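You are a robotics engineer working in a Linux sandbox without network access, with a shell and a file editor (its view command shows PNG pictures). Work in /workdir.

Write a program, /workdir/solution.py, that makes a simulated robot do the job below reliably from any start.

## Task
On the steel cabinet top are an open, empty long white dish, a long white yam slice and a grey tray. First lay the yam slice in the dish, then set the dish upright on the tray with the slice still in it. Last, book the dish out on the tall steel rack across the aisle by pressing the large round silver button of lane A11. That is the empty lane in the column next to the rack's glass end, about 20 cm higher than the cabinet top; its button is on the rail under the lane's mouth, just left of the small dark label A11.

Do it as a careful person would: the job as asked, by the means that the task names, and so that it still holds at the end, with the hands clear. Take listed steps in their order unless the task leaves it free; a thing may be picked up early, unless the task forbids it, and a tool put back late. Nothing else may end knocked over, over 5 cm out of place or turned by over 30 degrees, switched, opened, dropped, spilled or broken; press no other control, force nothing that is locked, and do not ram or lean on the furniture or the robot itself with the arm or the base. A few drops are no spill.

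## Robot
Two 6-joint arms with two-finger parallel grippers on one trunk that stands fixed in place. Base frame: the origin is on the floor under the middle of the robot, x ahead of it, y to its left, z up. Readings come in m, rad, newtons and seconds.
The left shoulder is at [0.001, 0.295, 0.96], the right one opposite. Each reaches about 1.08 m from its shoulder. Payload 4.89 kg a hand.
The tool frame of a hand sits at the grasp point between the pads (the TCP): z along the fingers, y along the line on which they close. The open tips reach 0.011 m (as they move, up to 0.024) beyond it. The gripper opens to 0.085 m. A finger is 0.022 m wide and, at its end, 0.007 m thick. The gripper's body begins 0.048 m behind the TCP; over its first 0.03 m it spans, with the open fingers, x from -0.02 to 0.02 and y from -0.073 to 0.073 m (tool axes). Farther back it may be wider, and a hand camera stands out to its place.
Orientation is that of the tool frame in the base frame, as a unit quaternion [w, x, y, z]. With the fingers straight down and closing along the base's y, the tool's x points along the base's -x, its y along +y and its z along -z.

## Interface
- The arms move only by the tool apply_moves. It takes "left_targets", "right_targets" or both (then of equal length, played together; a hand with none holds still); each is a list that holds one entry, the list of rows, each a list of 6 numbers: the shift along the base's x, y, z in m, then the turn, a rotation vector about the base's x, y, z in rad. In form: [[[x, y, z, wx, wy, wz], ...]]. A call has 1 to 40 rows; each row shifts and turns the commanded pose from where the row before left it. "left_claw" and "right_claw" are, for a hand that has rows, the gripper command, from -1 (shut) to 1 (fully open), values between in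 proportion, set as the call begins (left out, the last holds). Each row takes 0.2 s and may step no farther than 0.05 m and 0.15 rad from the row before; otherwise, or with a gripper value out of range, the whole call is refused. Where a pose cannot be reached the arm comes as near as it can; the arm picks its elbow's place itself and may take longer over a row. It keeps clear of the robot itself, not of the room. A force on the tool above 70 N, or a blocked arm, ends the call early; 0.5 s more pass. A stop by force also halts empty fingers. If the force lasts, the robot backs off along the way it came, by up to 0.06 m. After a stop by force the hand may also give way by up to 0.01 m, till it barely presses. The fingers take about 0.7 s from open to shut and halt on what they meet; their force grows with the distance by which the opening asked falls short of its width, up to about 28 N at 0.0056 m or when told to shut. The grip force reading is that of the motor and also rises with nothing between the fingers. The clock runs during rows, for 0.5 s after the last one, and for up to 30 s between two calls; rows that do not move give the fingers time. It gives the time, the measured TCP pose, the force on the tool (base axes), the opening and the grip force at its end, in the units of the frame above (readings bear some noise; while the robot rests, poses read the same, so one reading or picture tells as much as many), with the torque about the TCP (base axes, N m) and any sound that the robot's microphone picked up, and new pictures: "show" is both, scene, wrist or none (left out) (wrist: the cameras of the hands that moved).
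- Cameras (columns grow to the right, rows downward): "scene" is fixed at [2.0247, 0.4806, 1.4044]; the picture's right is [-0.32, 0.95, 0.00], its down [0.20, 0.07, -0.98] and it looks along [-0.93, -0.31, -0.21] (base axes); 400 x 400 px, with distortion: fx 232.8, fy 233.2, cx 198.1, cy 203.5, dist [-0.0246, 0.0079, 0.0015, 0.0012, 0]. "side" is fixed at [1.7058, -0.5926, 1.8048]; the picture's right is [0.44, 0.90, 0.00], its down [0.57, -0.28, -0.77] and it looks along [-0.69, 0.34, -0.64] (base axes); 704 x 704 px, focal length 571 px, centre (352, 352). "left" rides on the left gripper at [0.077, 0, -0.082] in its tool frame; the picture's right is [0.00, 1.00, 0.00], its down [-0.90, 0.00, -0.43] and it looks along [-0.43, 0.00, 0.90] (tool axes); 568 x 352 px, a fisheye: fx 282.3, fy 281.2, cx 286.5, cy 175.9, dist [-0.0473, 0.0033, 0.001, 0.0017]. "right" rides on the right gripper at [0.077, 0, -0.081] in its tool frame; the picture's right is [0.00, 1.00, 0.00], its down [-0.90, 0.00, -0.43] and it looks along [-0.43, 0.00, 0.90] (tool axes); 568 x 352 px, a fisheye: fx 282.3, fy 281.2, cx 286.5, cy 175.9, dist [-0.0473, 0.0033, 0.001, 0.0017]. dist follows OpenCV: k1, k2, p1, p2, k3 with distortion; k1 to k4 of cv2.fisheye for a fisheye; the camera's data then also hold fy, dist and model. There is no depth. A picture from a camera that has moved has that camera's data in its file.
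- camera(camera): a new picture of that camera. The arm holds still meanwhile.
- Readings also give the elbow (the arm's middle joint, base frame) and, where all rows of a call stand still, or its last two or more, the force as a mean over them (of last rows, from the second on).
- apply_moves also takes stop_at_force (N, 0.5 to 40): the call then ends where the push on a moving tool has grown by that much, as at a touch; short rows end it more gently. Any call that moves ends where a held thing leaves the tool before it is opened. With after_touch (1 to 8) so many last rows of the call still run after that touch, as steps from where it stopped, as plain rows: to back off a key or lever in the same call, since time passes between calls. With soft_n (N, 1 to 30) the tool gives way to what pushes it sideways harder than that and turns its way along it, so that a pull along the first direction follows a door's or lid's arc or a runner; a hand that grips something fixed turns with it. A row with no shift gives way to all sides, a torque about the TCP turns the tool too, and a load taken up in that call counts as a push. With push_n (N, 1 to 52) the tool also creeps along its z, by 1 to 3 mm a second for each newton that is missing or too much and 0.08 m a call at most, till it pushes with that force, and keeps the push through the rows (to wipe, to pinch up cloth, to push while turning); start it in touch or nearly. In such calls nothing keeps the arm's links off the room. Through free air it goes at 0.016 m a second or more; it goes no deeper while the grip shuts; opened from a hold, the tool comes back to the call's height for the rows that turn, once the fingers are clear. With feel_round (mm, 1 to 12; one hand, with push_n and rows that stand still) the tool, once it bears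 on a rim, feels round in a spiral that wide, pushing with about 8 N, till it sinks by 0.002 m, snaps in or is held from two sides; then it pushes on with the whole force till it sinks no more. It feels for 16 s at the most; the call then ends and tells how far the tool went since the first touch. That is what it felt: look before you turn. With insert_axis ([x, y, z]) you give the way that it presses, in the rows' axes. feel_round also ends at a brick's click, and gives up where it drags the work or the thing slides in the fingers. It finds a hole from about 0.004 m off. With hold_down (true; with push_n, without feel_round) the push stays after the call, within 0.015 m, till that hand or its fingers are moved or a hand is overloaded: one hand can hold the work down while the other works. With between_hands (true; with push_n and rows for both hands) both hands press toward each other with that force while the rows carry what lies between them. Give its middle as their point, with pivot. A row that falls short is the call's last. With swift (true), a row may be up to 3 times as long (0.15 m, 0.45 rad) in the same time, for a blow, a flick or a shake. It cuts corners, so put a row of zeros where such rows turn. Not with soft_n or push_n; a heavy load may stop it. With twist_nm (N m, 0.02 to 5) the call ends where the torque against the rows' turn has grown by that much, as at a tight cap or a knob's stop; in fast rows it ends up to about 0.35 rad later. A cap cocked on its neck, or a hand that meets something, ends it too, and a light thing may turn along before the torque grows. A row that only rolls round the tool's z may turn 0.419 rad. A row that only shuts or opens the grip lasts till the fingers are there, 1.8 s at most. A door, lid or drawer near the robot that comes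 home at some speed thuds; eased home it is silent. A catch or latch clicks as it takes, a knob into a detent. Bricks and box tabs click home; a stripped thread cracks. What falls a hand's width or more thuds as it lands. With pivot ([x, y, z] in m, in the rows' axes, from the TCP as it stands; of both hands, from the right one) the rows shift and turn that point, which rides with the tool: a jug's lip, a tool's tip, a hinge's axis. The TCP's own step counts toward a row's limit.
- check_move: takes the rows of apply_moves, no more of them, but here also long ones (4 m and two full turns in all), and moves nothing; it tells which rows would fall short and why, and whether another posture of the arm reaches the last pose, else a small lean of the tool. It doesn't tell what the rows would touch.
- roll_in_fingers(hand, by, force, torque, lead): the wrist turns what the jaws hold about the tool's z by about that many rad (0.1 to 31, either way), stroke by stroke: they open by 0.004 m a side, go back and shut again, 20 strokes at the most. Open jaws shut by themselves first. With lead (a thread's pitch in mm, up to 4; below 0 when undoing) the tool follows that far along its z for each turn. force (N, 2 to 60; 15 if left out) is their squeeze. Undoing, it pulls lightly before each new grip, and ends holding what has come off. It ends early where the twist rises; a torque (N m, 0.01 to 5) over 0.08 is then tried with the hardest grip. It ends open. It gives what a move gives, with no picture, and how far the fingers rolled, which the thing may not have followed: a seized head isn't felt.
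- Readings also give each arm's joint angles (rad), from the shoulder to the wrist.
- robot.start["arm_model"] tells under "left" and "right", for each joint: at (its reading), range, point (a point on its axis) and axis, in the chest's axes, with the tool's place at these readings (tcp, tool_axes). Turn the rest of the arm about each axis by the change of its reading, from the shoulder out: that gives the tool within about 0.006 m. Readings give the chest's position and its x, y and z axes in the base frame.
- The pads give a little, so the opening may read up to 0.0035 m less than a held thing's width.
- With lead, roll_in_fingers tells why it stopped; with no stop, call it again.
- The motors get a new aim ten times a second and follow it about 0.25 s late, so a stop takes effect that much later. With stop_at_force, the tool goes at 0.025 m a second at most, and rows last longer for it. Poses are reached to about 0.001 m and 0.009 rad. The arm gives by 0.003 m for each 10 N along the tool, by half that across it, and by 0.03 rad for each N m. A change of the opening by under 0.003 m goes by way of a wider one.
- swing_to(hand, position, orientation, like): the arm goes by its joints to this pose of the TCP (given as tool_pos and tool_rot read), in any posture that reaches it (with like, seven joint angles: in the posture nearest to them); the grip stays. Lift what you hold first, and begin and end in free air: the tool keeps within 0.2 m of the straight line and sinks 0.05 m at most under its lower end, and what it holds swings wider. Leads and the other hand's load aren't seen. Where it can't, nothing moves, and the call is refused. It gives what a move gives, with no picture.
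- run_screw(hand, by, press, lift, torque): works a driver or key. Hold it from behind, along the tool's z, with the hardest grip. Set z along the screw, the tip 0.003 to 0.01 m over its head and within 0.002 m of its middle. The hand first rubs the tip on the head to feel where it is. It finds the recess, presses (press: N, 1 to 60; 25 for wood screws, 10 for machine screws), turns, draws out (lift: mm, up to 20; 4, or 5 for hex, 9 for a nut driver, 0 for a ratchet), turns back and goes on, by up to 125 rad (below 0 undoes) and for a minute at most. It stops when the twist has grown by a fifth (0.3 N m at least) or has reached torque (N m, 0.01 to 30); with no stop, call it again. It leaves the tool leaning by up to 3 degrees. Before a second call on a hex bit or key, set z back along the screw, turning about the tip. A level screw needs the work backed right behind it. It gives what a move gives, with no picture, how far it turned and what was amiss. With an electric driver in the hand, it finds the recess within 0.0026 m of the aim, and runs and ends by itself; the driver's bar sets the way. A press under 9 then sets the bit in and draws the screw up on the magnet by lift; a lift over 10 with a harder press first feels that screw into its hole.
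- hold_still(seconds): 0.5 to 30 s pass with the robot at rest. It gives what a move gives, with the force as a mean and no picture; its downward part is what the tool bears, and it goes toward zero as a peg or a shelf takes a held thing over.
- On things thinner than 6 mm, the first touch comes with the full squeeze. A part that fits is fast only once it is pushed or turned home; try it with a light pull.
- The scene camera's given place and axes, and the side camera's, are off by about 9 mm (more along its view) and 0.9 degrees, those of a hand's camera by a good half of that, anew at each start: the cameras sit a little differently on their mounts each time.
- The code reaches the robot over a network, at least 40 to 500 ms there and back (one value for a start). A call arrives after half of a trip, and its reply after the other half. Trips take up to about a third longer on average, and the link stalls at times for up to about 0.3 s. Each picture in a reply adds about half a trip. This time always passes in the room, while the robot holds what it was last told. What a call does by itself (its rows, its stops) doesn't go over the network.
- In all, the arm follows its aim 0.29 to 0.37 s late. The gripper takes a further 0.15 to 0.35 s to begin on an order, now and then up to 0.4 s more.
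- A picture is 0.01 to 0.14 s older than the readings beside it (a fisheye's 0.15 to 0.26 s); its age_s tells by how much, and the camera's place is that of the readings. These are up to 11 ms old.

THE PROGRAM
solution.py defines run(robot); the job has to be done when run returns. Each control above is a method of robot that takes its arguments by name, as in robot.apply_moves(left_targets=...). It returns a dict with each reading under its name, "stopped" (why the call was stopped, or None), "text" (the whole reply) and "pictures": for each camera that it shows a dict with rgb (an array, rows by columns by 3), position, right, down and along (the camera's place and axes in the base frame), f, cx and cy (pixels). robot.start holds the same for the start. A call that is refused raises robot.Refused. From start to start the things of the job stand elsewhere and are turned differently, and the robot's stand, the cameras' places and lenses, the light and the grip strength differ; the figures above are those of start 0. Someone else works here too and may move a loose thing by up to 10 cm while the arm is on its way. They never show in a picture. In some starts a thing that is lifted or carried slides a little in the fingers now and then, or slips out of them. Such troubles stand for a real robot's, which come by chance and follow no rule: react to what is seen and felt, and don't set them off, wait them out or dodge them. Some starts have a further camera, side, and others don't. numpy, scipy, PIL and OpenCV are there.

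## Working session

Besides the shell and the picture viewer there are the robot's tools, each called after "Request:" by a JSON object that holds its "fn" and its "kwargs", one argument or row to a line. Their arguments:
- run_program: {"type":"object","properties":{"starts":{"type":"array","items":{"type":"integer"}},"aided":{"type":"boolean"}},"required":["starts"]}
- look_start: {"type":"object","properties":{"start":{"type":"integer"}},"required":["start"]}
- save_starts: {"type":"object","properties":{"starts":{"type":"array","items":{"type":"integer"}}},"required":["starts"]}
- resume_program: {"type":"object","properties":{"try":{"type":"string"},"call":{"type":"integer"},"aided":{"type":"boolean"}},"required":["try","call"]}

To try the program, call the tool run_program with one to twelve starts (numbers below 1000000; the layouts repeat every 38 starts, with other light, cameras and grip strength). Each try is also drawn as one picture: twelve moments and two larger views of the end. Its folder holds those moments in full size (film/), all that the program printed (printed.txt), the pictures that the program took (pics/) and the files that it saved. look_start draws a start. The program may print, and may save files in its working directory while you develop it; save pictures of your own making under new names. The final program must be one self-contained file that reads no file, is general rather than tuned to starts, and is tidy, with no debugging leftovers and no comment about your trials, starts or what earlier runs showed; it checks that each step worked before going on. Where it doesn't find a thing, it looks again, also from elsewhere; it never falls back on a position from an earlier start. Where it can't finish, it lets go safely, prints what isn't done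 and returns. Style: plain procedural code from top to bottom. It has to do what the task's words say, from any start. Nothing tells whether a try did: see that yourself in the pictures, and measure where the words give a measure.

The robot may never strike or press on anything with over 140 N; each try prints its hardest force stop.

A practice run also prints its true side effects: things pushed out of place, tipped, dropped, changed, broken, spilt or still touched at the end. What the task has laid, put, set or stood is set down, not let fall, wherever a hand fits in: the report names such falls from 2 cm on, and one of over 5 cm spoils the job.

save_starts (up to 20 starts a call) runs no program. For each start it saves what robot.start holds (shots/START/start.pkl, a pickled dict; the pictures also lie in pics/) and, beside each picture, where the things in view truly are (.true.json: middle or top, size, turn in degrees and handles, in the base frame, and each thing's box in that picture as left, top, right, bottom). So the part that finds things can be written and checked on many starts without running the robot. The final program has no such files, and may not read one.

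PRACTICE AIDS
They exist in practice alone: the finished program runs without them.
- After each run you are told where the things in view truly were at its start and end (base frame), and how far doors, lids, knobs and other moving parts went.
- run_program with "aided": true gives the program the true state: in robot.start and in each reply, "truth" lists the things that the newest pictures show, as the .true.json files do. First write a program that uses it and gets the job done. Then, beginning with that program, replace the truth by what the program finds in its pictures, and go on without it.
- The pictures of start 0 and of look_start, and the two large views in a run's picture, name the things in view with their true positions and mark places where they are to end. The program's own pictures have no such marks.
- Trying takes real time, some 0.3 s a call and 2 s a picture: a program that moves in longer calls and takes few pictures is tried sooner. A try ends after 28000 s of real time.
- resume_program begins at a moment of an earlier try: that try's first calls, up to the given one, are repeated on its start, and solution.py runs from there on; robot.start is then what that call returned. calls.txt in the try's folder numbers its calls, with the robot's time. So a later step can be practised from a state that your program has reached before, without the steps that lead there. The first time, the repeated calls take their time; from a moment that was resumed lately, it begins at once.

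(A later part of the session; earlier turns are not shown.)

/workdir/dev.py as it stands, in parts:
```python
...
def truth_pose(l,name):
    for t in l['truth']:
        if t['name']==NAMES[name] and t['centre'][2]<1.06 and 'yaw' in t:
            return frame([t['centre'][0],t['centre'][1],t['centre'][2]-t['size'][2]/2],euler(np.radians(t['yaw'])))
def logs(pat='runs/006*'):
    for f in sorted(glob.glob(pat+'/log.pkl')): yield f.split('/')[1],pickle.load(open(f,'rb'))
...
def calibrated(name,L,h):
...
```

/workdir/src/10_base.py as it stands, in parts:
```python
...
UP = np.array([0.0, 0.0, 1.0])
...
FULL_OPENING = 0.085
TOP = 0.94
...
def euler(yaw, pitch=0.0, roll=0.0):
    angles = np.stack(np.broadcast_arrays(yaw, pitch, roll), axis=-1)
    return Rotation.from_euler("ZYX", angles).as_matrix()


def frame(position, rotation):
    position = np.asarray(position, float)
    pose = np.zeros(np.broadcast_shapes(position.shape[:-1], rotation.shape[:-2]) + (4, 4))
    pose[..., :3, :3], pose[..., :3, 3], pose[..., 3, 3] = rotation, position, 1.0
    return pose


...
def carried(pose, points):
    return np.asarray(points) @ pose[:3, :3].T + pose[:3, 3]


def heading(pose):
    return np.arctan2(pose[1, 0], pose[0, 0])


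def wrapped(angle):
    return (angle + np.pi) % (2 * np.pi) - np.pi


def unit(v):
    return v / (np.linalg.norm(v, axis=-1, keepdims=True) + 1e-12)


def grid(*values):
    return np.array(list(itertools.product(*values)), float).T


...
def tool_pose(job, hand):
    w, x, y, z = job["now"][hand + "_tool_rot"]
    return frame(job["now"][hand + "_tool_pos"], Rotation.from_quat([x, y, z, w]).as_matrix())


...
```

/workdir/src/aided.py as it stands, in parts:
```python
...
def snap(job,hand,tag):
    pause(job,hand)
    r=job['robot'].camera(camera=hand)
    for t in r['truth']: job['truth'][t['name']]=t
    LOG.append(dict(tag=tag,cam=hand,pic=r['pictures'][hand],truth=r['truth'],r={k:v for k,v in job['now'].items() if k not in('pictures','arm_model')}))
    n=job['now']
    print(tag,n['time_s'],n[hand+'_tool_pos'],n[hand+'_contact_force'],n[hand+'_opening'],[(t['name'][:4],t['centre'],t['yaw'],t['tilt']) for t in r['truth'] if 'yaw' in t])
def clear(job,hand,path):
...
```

View /workdir/v/a.png

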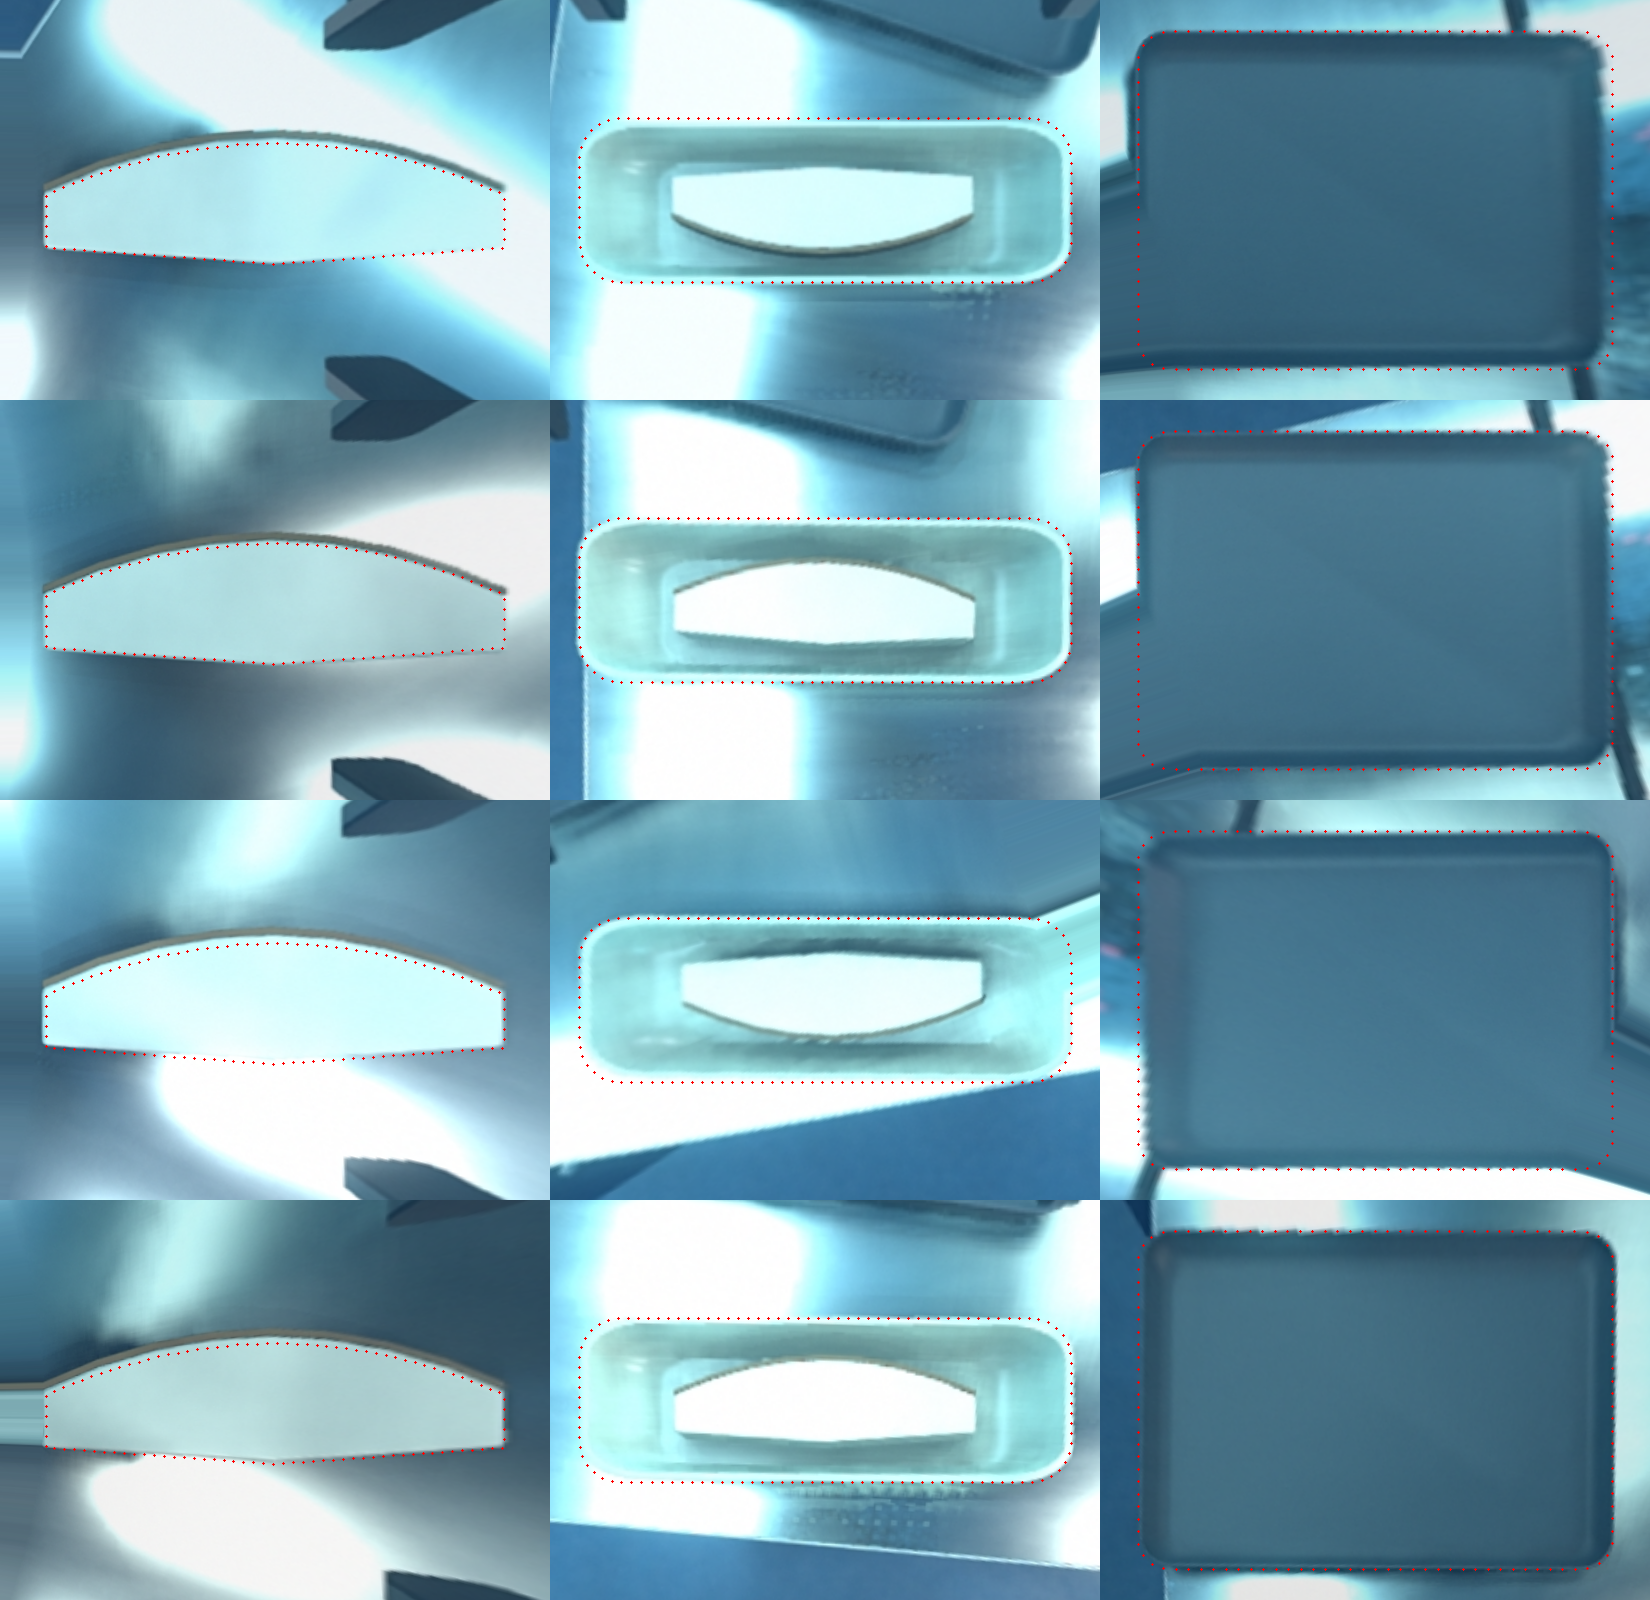

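```bash
cd /workdir && cat > src/20_vision.py <<'EOF'


def polyline(corners, spacing, contrast):
    """Evenly spread outline points: place, direction, and whether the inside is brighter (1), darker (-1) or either."""
    corners = np.asarray(corners, float)
    run_length = np.r_[0, np.cumsum(np.linalg.norm(np.diff(corners, axis=0), axis=1))]
    count = max(2, round(run_length[-1] / spacing))
    at = (np.arange(count) + 0.5) * run_length[-1] / count
    points = np.stack([np.interp(at, run_length, column) for column in corners.T], axis=1)
    return np.c_[points, unit(np.diff(corners, axis=0))[np.searchsorted(run_length, at) - 1], np.full(count, contrast)]


def rounded_outline(length, width, radius, height, spacing, contrast):
    angles = np.concatenate([np.linspace(0, np.pi / 2, 9) + k * np.pi / 2 for k in range(4)])
    centres = np.repeat([[1, 1], [-1, 1], [-1, -1], [1, -1]], 9, axis=0) * [length / 2 - radius, width / 2 - radius]
    corners = np.c_[centres + radius * np.c_[np.cos(angles), np.sin(angles)], np.full(36, height)]
    return polyline(np.r_[corners, corners[:1]], spacing, contrast)


def slice_outline():
    """The cut face of the slice: an arc along the skin, two flat ends and a shallow V."""
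    x = np.linspace(0.092, -0.092, 13)
    arc = np.c_[x, 0.0238 - 0.021 * (x / 0.092) ** 2, np.full(13, 0.024)]
    rest = np.r_[arc[-1:], [[-0.092, -0.0187, 0.024], [0, -0.025, 0.024], [0.092, -0.0187, 0.024]], arc[:1]]
    return np.r_[polyline(arc, 0.005, 1), polyline(rest[:2], 0.0025, 1),
                 polyline(rest[1:4], 0.005, 1), polyline(rest[3:], 0.0025, 1)]


def pad_outline():
    """The edges of the two open pads that the hand camera sees against the room, in the tool's frame."""
    inner, angles = FULL_OPENING / 2, np.radians(np.r_[np.linspace(36, 90, 4), np.linspace(90, 180, 6)])
    x = np.repeat([0.0065, -0.0065], [4, 6]) + 0.0045 * np.cos(angles)
    face = np.r_[np.c_[x, np.full(10, inner), 0.0055 + 0.0045 * np.sin(angles)], [[-0.011, inner, -0.025]]]
    one = np.r_[polyline([face[0] + [0, 0.0065, 0], face[0] + [0, 0.001, 0]], 0.0004, -1), polyline(face, 0.0018, -1)]
    return np.r_[one, one * [1, -1, 1, -1, 1, -1, 1]]


SIZE = {"slice": (0.186, 0.051, 0.024), "dish": (0.295, 0.098, 0.036), "tray": (0.38, 0.27, 0.02)}
OUTLINE = {
    "slice": slice_outline(),
    "dish": np.r_[rounded_outline(0.295, 0.098, 0.024, 0.035, 0.008, 0),
                  rounded_outline(0.2865, 0.0895, 0.021, 0.035, 0.008, -1)],
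    "tray": rounded_outline(0.378, 0.268, 0.023, 0.019, 0.01, 0),
}


def nudged(pose, change):
    """The pose shifted along and turned about its own axes."""
    return pose @ frame(change[:3], Rotation.from_rotvec(change[3:]).as_matrix())


def make_view(picture, reading, hand):
    camera = frame(picture["position"], np.array([picture["right"], picture["down"], picture["along"]]).T)
    return {"picture": picture, "camera": camera, "tool": tool_pose({"now": reading}, hand),
            "opening": reading[hand + "_opening"], "blockers": [],
            "image": cv2.GaussianBlur(picture["rgb"].astype(np.float32), (0, 0), 0.7)}


def project(view, points, camera=None):
    picture, camera = view["picture"], view["camera"] if camera is None else camera
    ray = (points - camera[:3, 3]) @ camera[:3, :3]
    radius = np.hypot(ray[..., 0], ray[..., 1]) + 1e-12
    angle = np.arctan2(radius, ray[..., 2])
    bent = angle * np.polyval(np.r_[picture["dist"][::-1], 1], np.minimum(angle, 1.3) ** 2)
    return ray[..., :2] * (bent / radius)[..., None] * [picture["f"], picture["fy"]] + [picture["cx"], picture["cy"]]


def sample(image, pixels):
    return cv2.remap(image, pixels.astype(np.float32), None, cv2.INTER_LINEAR, borderMode=cv2.BORDER_REPLICATE)


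def crossing(view, points, pose, axis, level):
    """Where the sight lines to the points cross a plane of the pose's frame, and whether that is before them."""
    eye = (view["camera"][:3, 3] - pose[:3, 3]) @ pose[:3, :3]
    ray = (points - view["camera"][:3, 3]) @ pose[:3, :3]
    share = (level - eye[axis]) / (ray[..., axis] + 1e-12)
    return eye + share[..., None] * ray, (share > 0) & (share < 1)


def visible(view, points):
    """Which points are in the picture and not behind the gripper or a thing that it holds."""
    picture, pixels = view["picture"], project(view, points)
    height, width = picture["rgb"].shape[:2]
    seen = (pixels > 4).all(axis=-1) & (pixels < [width - 5, height - 5]).all(axis=-1)
    seen &= np.hypot(pixels[..., 0] - picture["cx"], pixels[..., 1] - picture["cy"]) < 0.96 * picture["f"]
    inner, tip = view["opening"] / 2, 0.025 - 0.014 * (view["opening"] / FULL_OPENING) ** 2
    for level in (0.012, -0.012):
        hit, before = crossing(view, points, view["tool"], 0, level)
        side, depth = np.abs(hit[..., 1]) - inner, tip - hit[..., 2]
        finger = (side > -0.002) & (depth > -0.002) & (side < 0.011 + 0.8 * np.maximum(depth - 0.012, 0))
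        seen &= ~(before & (finger | ((depth > 0.05) & (np.abs(hit[..., 1]) < 0.085))))
    for name, pose in view["blockers"]:
        length, width, height = SIZE[name]
        for level in (0.0, height):
            hit, before = crossing(view, points, pose, 2, level)
            seen &= ~(before & (np.abs(hit[..., 0]) < length / 2 + 0.002) & (np.abs(hit[..., 1]) < width / 2 + 0.002))
    return seen


def nearest_edges(image, pixels, ahead, contrast, search):
    """For each outline point, the picture's best edge across the outline: its normal, offset and strength."""
    tangent = unit(ahead - pixels)
    normal = tangent[:, ::-1] * [1, -1]
    steps = np.arange(-search - 1, search + 1.1, 0.5)
    line = pixels[:, None] + steps[:, None] * normal[:, None]
    profile = sum(sample(image, line + k * tangent[:, None]) for k in (-1.5, 0, 1.5)) / 3
    slope = profile[:, 2:] - profile[:, :-2]
    strength = np.sqrt(np.mean(slope ** 2, axis=-1)) * (contrast[:, None] * slope.sum(axis=-1) >= 0)
    peak = (strength[:, 1:-1] >= strength[:, :-2]) & (strength[:, 1:-1] > strength[:, 2:])
    best = 1 + np.argmax(peak * np.sqrt(strength[:, 1:-1]) * np.exp(-0.5 * (steps[2:-2] / search) ** 2), axis=1)
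    before, at, after = (strength[np.arange(len(best)), best + k] for k in (-1, 0, 1))
    fraction = np.clip(0.5 * (after - before) / (2 * at - before - after + 1e-6), -0.5, 0.5)
    return normal, steps[best + 1] + 0.5 * fraction, at * peak.any(axis=1)


def fit_outline(views, outline, pixels_of, mask_of, spread, searches):
    """Fits a change of pose (spread is its prior) that lays the outline on the edges in all views.

    Gives the change and, by view and point, whether the point lies on an edge and whether it could be seen."""
    points = np.r_[outline[:, :3], outline[:, :3] + 0.0005 * outline[:, 3:6]]
    count, scaled = len(outline), np.zeros(len(spread))
    for search in searches:
        pixels = np.array([pixels_of(view, points, scaled * spread) for view in views])
        mask = np.array([mask_of(view, outline[:, :3], scaled * spread) for view in views])
        normal, offset, strength = map(np.array, zip(*(
            nearest_edges(view["image"], at[:count], at[count:], outline[:, 6], search) for view, at in zip(views, pixels))))
        moved = np.array([[pixels_of(view, outline[:, :3], (scaled + 0.01 * step) * spread) for view in views]
                          for step in np.eye(len(spread))])
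        slopes = np.sum((moved - pixels[:, :count]) * normal, axis=-1).reshape(len(spread), -1).T / 0.01
        trust, scale, step = (mask * np.clip(strength / 6, 0, 1)).ravel() ** 2, max(0.7, search / 4), 0 * scaled
        for round_number in range(8):
            gaps = offset.ravel() - slopes @ step
            weight = trust / (scale ** 2 + gaps ** 2 * min(round_number, 1))
            step = np.linalg.solve(slopes.T * weight @ slopes + np.eye(len(spread)), slopes.T * weight @ offset.ravel() - scaled)
        scaled += step
    on_edge = (np.abs(offset - (slopes @ step).reshape(offset.shape)) < 1.2) & (strength > 2.0)
    return scaled * spread, on_edge & mask, mask


def mount_error(views):
    """How the hand camera really sits, from where the open fingers' pads show in its pictures."""
    mount = np.mean([np.linalg.inv(view["tool"]) @ view["camera"] for view in views], axis=0)
    mean = dict(views[0], image=np.mean([view["image"] for view in views], axis=0))
    spread, results = np.array([0.003, 0.003, 0.004, 0.005, 0.005, 0.005]), []
    for first in grid([-0.005, 0, 0.005], [-0.005, 0, 0.005], [0], [0], [0], [0]).T:
        change, on_edge, _ = fit_outline(
            [mean], pad_outline(), lambda view, points, change: project(view, points, nudged(mount, first + change)),
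            lambda view, points, change: np.ones(len(points), bool), spread, (12, 8, 4, 2, 2))
        results.append((on_edge.mean(), first + change))
    return max(results, key=lambda result: result[0])


def edge_map(views, centre, half, cell):
    """The edges that the views show on the level plane through centre, as complex numbers of twice their angle."""
    steps = (np.arange(-2 * half, 2 * half + 2) - 0.5) * cell / 2
    points = centre + np.stack(np.broadcast_arrays(steps[None], steps[:, None], 0.0), axis=-1)
    size, total, count = (2 * half + 1,) * 2, 0.0, 0.0
    for view in views:
        flat = cv2.GaussianBlur(sample(view["image"], project(view, points)), (0, 0), 0.8)
        slope = cv2.Sobel(flat, -1, 1, 0, scale=1 / 8) + 1j * cv2.Sobel(flat, -1, 0, 1, scale=1 / 8)
        doubled = np.mean(slope ** 2, axis=-1)
        doubled /= np.abs(doubled) + 3.0 ** 2
        seen = visible(view, points[::2, ::2])
        total += seen[..., None] * cv2.resize(np.dstack([doubled.real, doubled.imag]), size, interpolation=cv2.INTER_AREA)
        count += seen
    return cv2.GaussianBlur((total / np.maximum(count, 1)[..., None]).astype(np.float32), (0, 0), 0.7)


def candidates(views, name, centre, reach, keep):
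    """The level poses within reach of centre at which the thing's outline best matches the edges."""
    outline, cell = OUTLINE[name], 0.003
    radius = int(np.abs(outline[:, :2]).max(axis=0) @ [1, 0.4] / cell) + 2
    half = int(reach / cell)
    edges = edge_map(views, centre + outline[0, 2] * UP, half + radius, cell)
    yaws, scores = np.radians(np.arange(0, 360 if name == "slice" else 180, 3)), []
    for yaw in yaws:
        column, row = (np.round(outline[:, :3] @ euler(yaw).T / cell).astype(int) + radius).T[:2]
        angle = 2 * (yaw + np.arctan2(outline[:, 4], outline[:, 3]))
        template = np.zeros((2 * radius + 1, 2 * radius + 1, 2), np.float32)
        np.add.at(template, (row, column), -np.c_[np.cos(angle), np.sin(angle)])
        scores.append(cv2.matchTemplate(edges, template, cv2.TM_CCORR))
    scores, poses = np.array(scores), []
    for _ in range(keep):
        turn, row, column = np.unravel_index(np.argmax(scores), scores.shape)
        poses.append(frame(centre + cell * np.array([column - half, row - half, 0]), euler(yaws[turn])))
        scores[np.arange(turn - 4, turn + 5) % len(yaws), max(row - 5, 0):row + 6, max(column - 5, 0):column + 6] = -np.inf
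    return poses


LEVEL = np.array([0.01, 0.01, 0.0007, 0.002, 0.002, 0.1])
ANY_TILT = np.array([0.01, 0.01, 0.01, 0.1, 0.1, 0.1])


def refined(views, name, pose, spread=LEVEL, searches=(8, 5, 3, 2, 2)):
    """The pose fitted to the views, the share of its seen outline that lies on edges, and the share that is seen."""
    change, on_edge, mask = fit_outline(
        views, OUTLINE[name], lambda view, points, change: project(view, carried(nudged(pose, change), points)),
        lambda view, points, change: visible(view, carried(nudged(pose, change), points)), spread, searches)
    seen = mask.any(axis=0)
    support = np.sum(on_edge.sum(axis=0) / np.maximum(mask.sum(axis=0), 1)) / max(seen.sum(), 1)
    return nudged(pose, change), support, seen.mean()
EOF
rm -f v/cal_*; cat >> dev.py <<'EOF'
def err(p,t,name):
    d=(np.linalg.inv(t)@p); a=wrapped(heading(d))
    if name!='slice': a=wrapped(2*a)/2
    return np.r_[d[:3,3]*1000,np.degrees(a)]
EOF
cat > t.py <<'EOF'
exec(open('dev.py').read())
for name,L in logs():
    V=[v for v in calibrated(name,L,'right') if v['tag']=='survey']
    for n in ('slice','dish','tray'):
        T=[truth_pose(v,n) for v in V]; T=[t for t in T if t is not None][-1]
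        t=time.time(); C=candidates(V,n,np.array([0.65,-0.55,TOP]),0.55,8); t1=time.time()
        R=[refined(V,n,c) for c in C]
        b=int(np.argmax([r[1]*np.sqrt(r[2]) for r in R]))
        print(name,n,b,err(R[b][0],T,n),'sup',np.array([r[1] for r in R]),'seen %.2f'%R[b][2],'d',np.array([np.linalg.norm(r[0][:3,3]-T[:3,3])*100 for r in R]).round(0),round(t1-t,1),round(time.time()-t1,1))
EOF
time python3 t.py
```

```text
006_start38 slice 0 [-1.28  4.94 -0.94  0.08] sup [0.78 0.78 0.43 0.77 0.43 0.18 0.23 0.45] seen 1.00 d [ 1.  1.  0.  1.  0. 29. 28. 43.] 4.8 0.5
006_start38 dish 1 [-3.37 -1.61 -1.99 -0.02] sup [0.7  0.71 0.61 0.4  0.58 0.41 0.41 0.36] seen 1.00 d [ 0.  0.  2. 13.  1. 13. 13. 13.] 2.8 0.5
006_start38 tray 0 [-6.47  3.22 -0.34 -0.11] sup [0.91 0.57 0.85 0.57 0.68 0.51 0.45 0.58] seen 1.00 d [ 1. 35.  2. 35.  3.  2. 35. 35.] 3.3 0.5
006_start40 slice 0 [-1.56 -1.18 -0.69 -0.29] sup [0.96 0.96 0.62 0.96 0.42 0.61 0.42 0.62] seen 1.00 d [ 0.  0.  0.  0.  2.  0. 49.  0.] 5.3 0.5
006_start40 dish 3 [-1.83 -0.36 -1.34  0.55] sup [0.81 0.51 0.53 0.82 0.53 0.48 0.82 0.47] seen 1.00 d [ 0. 10. 10.  0. 10. 11.  0. 10.] 2.5 0.5
006_start40 tray 0 [-4.53 -1.38  1.56  1.32] sup [0.83 0.83 0.79 0.52 0.79 0.47 0.46 0.63] seen 1.00 d [ 0.  1.  1. 33.  1. 32. 27.  2.] 3.0 0.5
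006_start46 slice 1 [-2.32 -0.53 -0.8  -0.4 ] sup [0.85 0.85 0.47 0.85 0.29 0.3  0.37 0.46] seen 1.00 d [ 0.  0.  0.  0. 60. 60. 59.  0.] 4.5 0.4
006_start46 dish 0 [ 2.89  1.09  0.14 -0.29] sup [0.62 0.34 0.27 0.28 0.34 0.33 0.3  0.3 ] seen 1.00 d [ 0. 45. 42. 42. 43. 44. 42. 46.] 2.3 0.5
006_start46 tray 0 [ 3.29 -3.1  -0.02  0.29] sup [0.88 0.66 0.67 0.87 0.41 0.49 0.5  0.69] seen 1.00 d [ 0.  3.  3.  0. 35. 37. 39.  3.] 3.0 0.5
006_start49 slice 0 [ 0.51 -1.08  0.34 -0.45] sup [0.97 0.63 0.97 0.97 0.4  0.47 0.46 0.44] seen 1.00 d [ 0.  0.  0.  0. 55. 54. 54. 63.] 4.5 0.4
006_start49 dish 5 [ 0.88  0.98 -0.63 -0.38] sup [0.78 0.41 0.47 0.78 0.44 0.78 0.37 0.51] seen 1.00 d [ 0. 44. 44.  0. 44.  0. 44. 45.] 2.4 0.5
006_start49 tray 0 [ 1.34  1.79 -1.09 -0.58] sup [0.95 0.74 0.72 0.53 0.49 0.57 0.81 0.72] seen 1.00 d [ 0.  3.  1.  5. 24.  3.  1.  1.] 2.9 0.4
006_start53 slice 0 [ 1.98  1.99  0.12 -0.12] sup [0.97 0.64 0.96 0.97 0.64 0.4  0.62 0.49] seen 1.00 d [ 0.  0.  0.  0.  0.  2.  0. 82.] 4.9 0.4
006_start53 dish 0 [ 1.4  -1.99 -0.03 -0.19] sup [0.75 0.63 0.59 0.53 0.51 0.46 0.46 0.26] seen 1.00 d [0. 0. 2. 4. 4. 7. 6. 6.] 2.4 0.5
006_start53 tray 0 [-1.18 -1.31  1.63  0.43] sup [0.73 0.67 0.73 0.49 0.67 0.45 0.51 0.73] seen 1.00 d [ 0.  3.  0.  5.  3. 31.  6.  0.] 3.2 0.6
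006_start55 slice 0 [-1.23  0.22 -0.85  0.32] sup [0.92 0.92 0.47 0.92 0.49 0.14 0.14 0.29] seen 1.00 d [ 0.  0.  0.  0.  1. 32. 32. 42.] 4.8 0.4
006_start55 dish 0 [ 1.07  0.12 -1.24 -0.08] sup [0.75 0.75 0.75 0.6  0.49 0.58 0.53 0.48] seen 1.00 d [0. 0. 0. 1. 6. 3. 4. 6.] 2.6 0.6
006_start55 tray 0 [-1.57 -0.66 -0.34 -0.38] sup [0.89 0.72 0.65 0.49 0.44 0.41 0.65 0.43] seen 1.00 d [ 0.  3. 27. 41. 39. 44. 29. 37.] 3.1 0.5
006_start62 slice 0 [ 1.36  0.48 -0.89  0.14] sup [1.   0.99 0.57 0.99 0.57 0.19 0.15 0.12] seen 1.00 d [ 0.  0.  0.  0.  0. 47. 43. 47.] 5.5 0.6
006_start62 dish 1 [ 0.36  0.12 -0.92 -0.2 ] sup [0.77 0.77 0.77 0.55 0.56 0.4  0.37 0.52] seen 1.00 d [ 0.  0.  0.  3.  4. 16. 13.  5.] 3.3 0.7
006_start62 tray 0 [-2.06 -0.45  0.23  0.22] sup [0.94 0.54 0.81 0.46 0.54 0.56 0.55 0.82] seen 1.00 d [ 0. 30.  3. 41. 30. 42. 28.  3.] 3.2 0.5
006_start63 slice 0 [ 2.54  1.7  -0.31 -0.25] sup [1.   1.   1.   0.61 0.59 0.6  0.61 0.14] seen 1.00 d [ 0.  0.  0.  0.  0.  0.  0. 43.] 5.2 0.5
006_start63 dish 4 [-1.01 -1.55  0.4  -0.36] sup [0.81 0.59 0.54 0.52 0.81 0.81 0.54 0.5 ] seen 1.00 d [ 0.  9. 10.  9.  0.  0. 10. 10.] 2.4 0.5
006_start63 tray 0 [ 2.92  0.72  0.74 -0.09] sup [0.94 0.8  0.47 0.81 0.43 0.5  0.93 0.44] seen 1.00 d [ 0.  0. 36.  0. 20. 34.  0. 27.] 3.3 0.6
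006_start66 slice 0 [-1.67  1.51 -1.56 -0.2 ] sup [0.87 0.87 0.51 0.87 0.48 0.49 0.37 0.48] seen 1.00 d [ 0.  0. 31.  0.  0. 30. 27.  0.] 4.9 0.4
006_start66 dish 5 [-0.3   1.43 -0.47 -0.02] sup [0.72 0.43 0.72 0.37 0.38 0.72 0.38 0.43] seen 1.00 d [ 0. 11.  0. 11. 10.  0. 10. 11.] 2.6 0.7
006_start66 tray 0 [-1.04 -0.96  0.38 -0.06] sup [0.83 0.71 0.48 0.55 0.81 0.75 0.5  0.46] seen 1.00 d [ 0.  3.  7.  5.  0.  1.  9. 15.] 3.9 0.6
006_start67 slice 1 [ 0.08 -2.39  0.4  -0.73] sup [1.   1.   0.59 1.   0.58 0.59 0.58 1.  ] seen 1.00 d [0. 0. 0. 0. 0. 0. 0. 0.] 5.3 0.4
006_start67 dish 1 [ 0.24  1.7   0.08 -0.3 ] sup [0.86 0.87 0.87 0.58 0.64 0.57 0.59 0.57] seen 1.00 d [0. 0. 0. 5. 3. 7. 6. 8.] 2.6 0.6
006_start67 tray 0 [ 0.12  2.94  0.63 -0.05] sup [0.96 0.78 0.8  0.45 0.44 0.42 0.45 0.67] seen 1.00 d [ 0.  3.  1. 36. 35. 35. 28.  3.] 3.2 0.5
006_start73 slice 0 [ 0.43 -0.77 -0.89 -0.1 ] sup [0.95 0.95 0.49 0.95 0.37 0.45 0.47 0.31] seen 1.00 d [ 0.  0.  0.  0. 39.  1.  1. 39.] 5.2 0.4
006_start73 dish 0 [-1.58 -0.09  0.94 -0.27] sup [0.84 0.84 0.84 0.44 0.66 0.7  0.43 0.33] seen 1.00 d [0. 0. 0. 1. 3. 1. 1. 2.] 3.0 0.8
006_start73 tray 2 [-1.73 -2.54  0.72  0.49] sup [0.92 0.63 0.93 0.44 0.38 0.38 0.63 0.46] seen 1.00 d [ 0.  3.  0. 41. 40. 24.  3. 30.] 4.3 0.5
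006_start74 slice 0 [ 1.92 -2.14  1.01 -1.1 ] sup [0.84 0.84 0.42 0.84 0.41 0.84 0.39 0.4 ] seen 1.00 d [0. 0. 0. 0. 0. 0. 0. 1.] 5.0 0.5
006_start74 dish 4 [ 2.4  -2.58 -0.27 -0.06] sup [0.52 0.48 0.49 0.44 0.79 0.45 0.39 0.42] seen 0.51 d [ 9.  9. 10.  9.  0. 11. 10. 13.] 2.7 0.6
006_start74 tray 0 [ 3.7  -7.42  0.13 -0.44] sup [0.84 0.52 0.62 0.63 0.45 0.48 0.55 0.66] seen 1.00 d [1. 5. 2. 2. 3. 4. 8. 2.] 3.3 0.5
real	2m32.276s
user	2m25.198s
sys	0m9.517s
```

```bash
cd /workdir && cat > t.py <<'EOF'
exec(open('dev.py').read())
rng=np.random.default_rng(0)
cases=[('look slice','slice',None),('hover slice','slice',None),('around slice','slice',None),('over dish','dish','slice'),('slice released','slice',None),('slice released','dish',None),('look tray','tray',None),('look dish','dish',None),('look dish','slice',None),('hover dish','dish',None),('hover dish','slice',None),('over tray','tray','dish'),('final','dish',None),('final','slice',None),('final','tray',None)]
D={name:calibrated(name,L,'right') for name,L in logs()}
for tag,n,blk in cases[int(sys.argv[1])::2]:
    E=[];S=[];W=[];t=time.time()
    for name,V in D.items():
        for v in V:
            if v['tag']!=tag: continue
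            T=truth_pose(v,n)
            if T is None: continue
            v['blockers']=[(blk,truth_pose(v,blk))] if blk and truth_pose(v,blk) is not None else []
            C=candidates([v],n,T[:3,3]+np.r_[rng.uniform(-.07,.07,2),0],0.12,8)
            R=[refined([v],n,c) for c in C]
            sc=[r[1]*np.sqrt(r[2]) for r in R]; b=int(np.argmax(sc)); e=err(R[b][0],T,n)
            wrong=[s for s,r in zip(sc,R) if np.abs(err(r[0],T,n)).max()>8]
            if np.abs(e).max()>4: print('   BAD',name,tag,n,e,np.array(R[b][1:]),np.array(refined([v],n,T)[1:]))
            else: E.append(e); S.append(R[b][1:]); W.append(sc[b]-max(wrong+[0]))
    E=np.array(E);S=np.array(S)
    print(tag,n,len(E),'mean',E.mean(0),'std',E.std(0),'sup min/med',S[:,0].min().round(2),np.median(S[:,0]).round(2),'seen',S[:,1].min().round(2),np.median(S[:,1]).round(2),'margin',np.sort(W)[:3],round((time.time()-t)/len(E),1))
EOF
export OMP_NUM_THREADS=1 OPENBLAS_NUM_THREADS=1; (python3 t.py 0 > v/o0.txt &  python3 t.py 1 > v/o1.txt; wait); cat v/o0.txt v/o1.txt
```

```text
look slice slice 12 mean [-0.05 -0.1   1.65 -0.08] std [1.09 0.74 0.48 0.27] sup min/med 0.69 1.0 seen 1.0 1.0 margin [0.33 0.46 0.47] 0.5
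around slice slice 14 mean [-0.81  0.82  0.56  0.03] std [1.15 0.91 0.46 0.51] sup min/med 0.68 0.89 seen 0.55 0.62 margin [0.04 0.16 0.18] 0.6
slice released slice 12 mean [-0.85  0.15  1.29 -0.04] std [1.74 0.65 0.53 0.37] sup min/med 0.83 0.97 seen 0.83 0.94 margin [0.34 0.45 0.45] 0.5
look tray tray 12 mean [-0.07 -0.41  0.04  0.06] std [1.92 1.51 1.01 0.26] sup min/med 0.82 0.96 seen 0.84 0.91 margin [0.05 0.15 0.16] 0.6
look dish slice 13 mean [ 0.15 -0.05  1.32 -0.16] std [0.9  1.45 0.42 0.31] sup min/med 0.88 1.0 seen 1.0 1.0 margin [0.44 0.48 0.49] 0.5
hover dish slice 13 mean [-0.84  0.07  1.52 -0.15] std [1.01 1.3  0.44 0.4 ] sup min/med 0.78 1.0 seen 0.59 0.66 margin [0.18 0.23 0.23] 0.6
   BAD 006_start73 final dish [  92.2  -111.12    0.     -6.26] [0.3  0.16] [0. 0.]
final dish 11 mean [ 0.4   0.11 -0.12 -0.05] std [1.53 1.32 0.57 0.41] sup min/med 0.81 0.92 seen 1.0 1.0 margin [0.04 0.07 0.09] 0.5
final tray 12 mean [ 0.11 -0.44  0.03  0.11] std [1.74 1.39 1.1  0.32] sup min/med 0.87 0.93 seen 0.86 1.0 margin [0.11 0.11 0.18] 0.6
hover slice slice 14 mean [-0.39  0.55  0.87 -0.06] std [1.32 0.93 0.56 0.29] sup min/med 0.67 0.88 seen 0.71 1.0 margin [0.14 0.16 0.18] 0.5
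   BAD 006_start38 over dish dish [11.9   0.7   1.46  0.09] [1.   0.28] [0.98 0.28]
   BAD 006_start40 over dish dish [-44.4   -1.13   1.4    0.44] [0.96 0.29] [0.96 0.29]
   BAD 006_start46 over dish dish [-31.14   0.8    0.84  -0.3 ] [0.98 0.29] [0.96 0.3 ]
   BAD 006_start49 over dish dish [-60.78   0.44   0.76  -0.51] [0.8  0.27] [0.77 0.26]
   BAD 006_start53 over dish dish [81.86  0.16  0.27 -0.58] [1.   0.23] [0.98 0.23]
   BAD 006_start55 over dish dish [-94.97   0.84   0.83  -0.04] [1.  0.3] [1.  0.3]
   BAD 006_start62 over dish dish [ 8.17  0.13  1.21 -0.35] [1.   0.34] [1.   0.34]
   BAD 006_start66 over dish dish [-20.96  -0.05   0.39   0.01] [1.   0.31] [0.96 0.3 ]
   BAD 006_start67 over dish dish [103.07  -0.57   0.79  -0.53] [0.96 0.29] [0.98 0.27]
   BAD 006_start73 over dish dish [-70.68   1.14   0.48  -0.5 ] [1.   0.21] [1.   0.21]
   BAD 006_start73 over dish dish [-17.07  -0.3    1.43  -0.42] [1.   0.36] [1.   0.35]
   BAD 006_start73 over dish dish [24.05 -0.41  1.15 -0.33] [1.  0.3] [1.   0.29]
   BAD 006_start74 over dish dish [24.52  1.23  1.36 -0.23] [0.89 0.3 ] [0.89 0.3 ]
over dish dish 1 mean [ 1.21  0.94  0.69 -0.43] std [0. 0. 0. 0.] sup min/med 0.98 0.98 seen 0.31 0.31 margin [0.01] 7.2
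   BAD 006_start38 slice released dish [27.3   1.03  1.49  0.08] [0.98 0.28] [0.98 0.27]
   BAD 006_start40 slice released dish [15.03 -0.46  1.45 -0.37] [0.98 0.31] [0.98 0.3 ]
   BAD 006_start46 slice released dish [16.34  0.73  0.96 -0.15] [0.96 0.31] [0.96 0.3 ]
   BAD 006_start53 slice released dish [22.74  0.73  0.65  0.43] [0.93 0.37] [0.91 0.37]
   BAD 006_start55 slice released dish [13.88  0.41  0.92 -0.19] [1.   0.34] [0.98 0.33]
   BAD 006_start62 slice released dish [-16.17   0.65   1.38  -0.33] [1.   0.35] [1.   0.35]
   BAD 006_start63 slice released dish [23.84  0.34  0.53 -0.35] [1.   0.33] [1.   0.33]
   BAD 006_start66 slice released dish [-20.76  -0.6    0.32  -0.01] [0.98 0.3 ] [0.98 0.31]
   BAD 006_start67 slice released dish [-29.51   0.35   1.09  -0.58] [0.96 0.38] [0.93 0.37]
   BAD 006_start73 slice released dish [13.69 -0.36  1.46 -0.38] [0.98 0.35] [0.97 0.36]
   BAD 006_start74 slice released dish [-4.51 86.18  0.37 -0.9 ] [0.57 0.43] [0.93 0.3 ]
slice released dish 1 mean [-0.92  0.64  0.55 -0.45] std [0. 0. 0. 0.] sup min/med 0.78 0.78 seen 0.58 0.58 margin [0.17] 5.7
look dish dish 13 mean [ 0.27 -0.15 -0.3  -0.22] std [0.91 1.01 0.42 0.23] sup min/med 0.8 0.86 seen 0.86 1.0 margin [0.09 0.11 0.11] 0.5
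   BAD 006_start40 hover dish dish [-8.6   0.28  0.48 -0.44] [0.96 0.5 ] [0.9 0.5]
   BAD 006_start46 hover dish dish [ 8.78  0.6   0.62 -0.09] [0.96 0.65] [0.96 0.65]
   BAD 006_start49 hover dish dish [-43.78   0.3    1.23  -0.5 ] [0.94 0.53] [0.95 0.52]
   BAD 006_start53 hover dish dish [9.75 0.43 1.17 0.31] [0.99 0.51] [0.98 0.51]
   BAD 006_start55 hover dish dish [-5.7   0.7   0.38 -0.03] [0.87 0.64] [0.88 0.63]
   BAD 006_start63 hover dish dish [ 4.46  0.02  0.75 -0.35] [0.95 0.54] [0.92 0.54]
   BAD 006_start66 hover dish dish [24.42 -1.02  1.17 -0.01] [0.93 0.52] [0.92 0.51]
   BAD 006_start67 hover dish dish [ 4.04  0.6   1.22 -0.66] [0.95 0.64] [0.97 0.65]
   BAD 006_start73 hover dish dish [-29.67  -0.25   1.52  -0.31] [1.   0.52] [1.   0.52]
   BAD 006_start74 hover dish dish [-16.03   1.19   0.7   -0.43] [0.93 0.52] [0.93 0.52]
   BAD 006_start74 hover dish dish [-41.08   0.73   0.66  -0.38] [1.   0.53] [1.   0.52]
hover dish dish 2 mean [-1.22  0.52  0.84 -0.21] std [0.6  0.62 0.   0.07] sup min/med 0.87 0.92 seen 0.54 0.61 margin [0.07 0.13] 3.2
   BAD 006_start38 over tray tray [65.5   0.19  0.02 -0.99] [0.89 0.35] [0.88 0.34]
   BAD 006_start40 over tray tray [15.77 -0.06  0.61  0.09] [0.95 0.34] [0.6  0.34]
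   BAD 006_start49 over tray tray [95.27 95.31  0.01  2.16] [0.91 0.28] [1.   0.13]
   BAD 006_start53 over tray tray [44.21 -0.54  1.9   0.58] [0.93 0.35] [0.91 0.34]
   BAD 006_start55 over tray tray [-4.43  0.82  0.09 -0.16] [1.   0.34] [0.93 0.35]
   BAD 006_start66 over tray tray [ -5.07 -43.69  -0.89 -86.16] [0.67 0.46] [1.   0.12]
   BAD 006_start67 over tray tray [-27.67 -82.66   0.07   4.68] [0.62 0.34] [1.   0.12]
   BAD 006_start73 over tray tray [-41.77  -0.65   1.67   0.52] [0.91 0.36] [0.91 0.35]
   BAD 006_start74 over tray tray [21.56 -2.63  0.   -0.98] [1.   0.25] [0.58 0.25]
   BAD 006_start74 over tray tray [-2.75 42.07  0.05 -1.31] [0.68 0.35] [1.   0.13]
over tray tray 3 mean [-1.95 -0.19  0.24  0.18] std [0.33 0.61 0.41 0.28] sup min/med 1.0 1.0 seen 0.14 0.37 margin [0.   0.05 0.06] 3.0
   BAD 006_start38 final slice [6.75 0.52 0.06 0.04] [1. 1.] [1. 1.]
   BAD 006_start62 final slice [ 4.19  0.03  0.45 -0.35] [1. 1.] [1. 1.]
   BAD 006_start73 final slice [-180.79   84.79    0.    -65.21] [0.   0.28] [0. 0.]
final slice 9 mean [-0.58 -0.27  1.21 -0.22] std [1.99 1.3  0.37 0.26] sup min/med 0.89 1.0 seen 1.0 1.0 margin [0.28 0.34 0.35] 0.8
```

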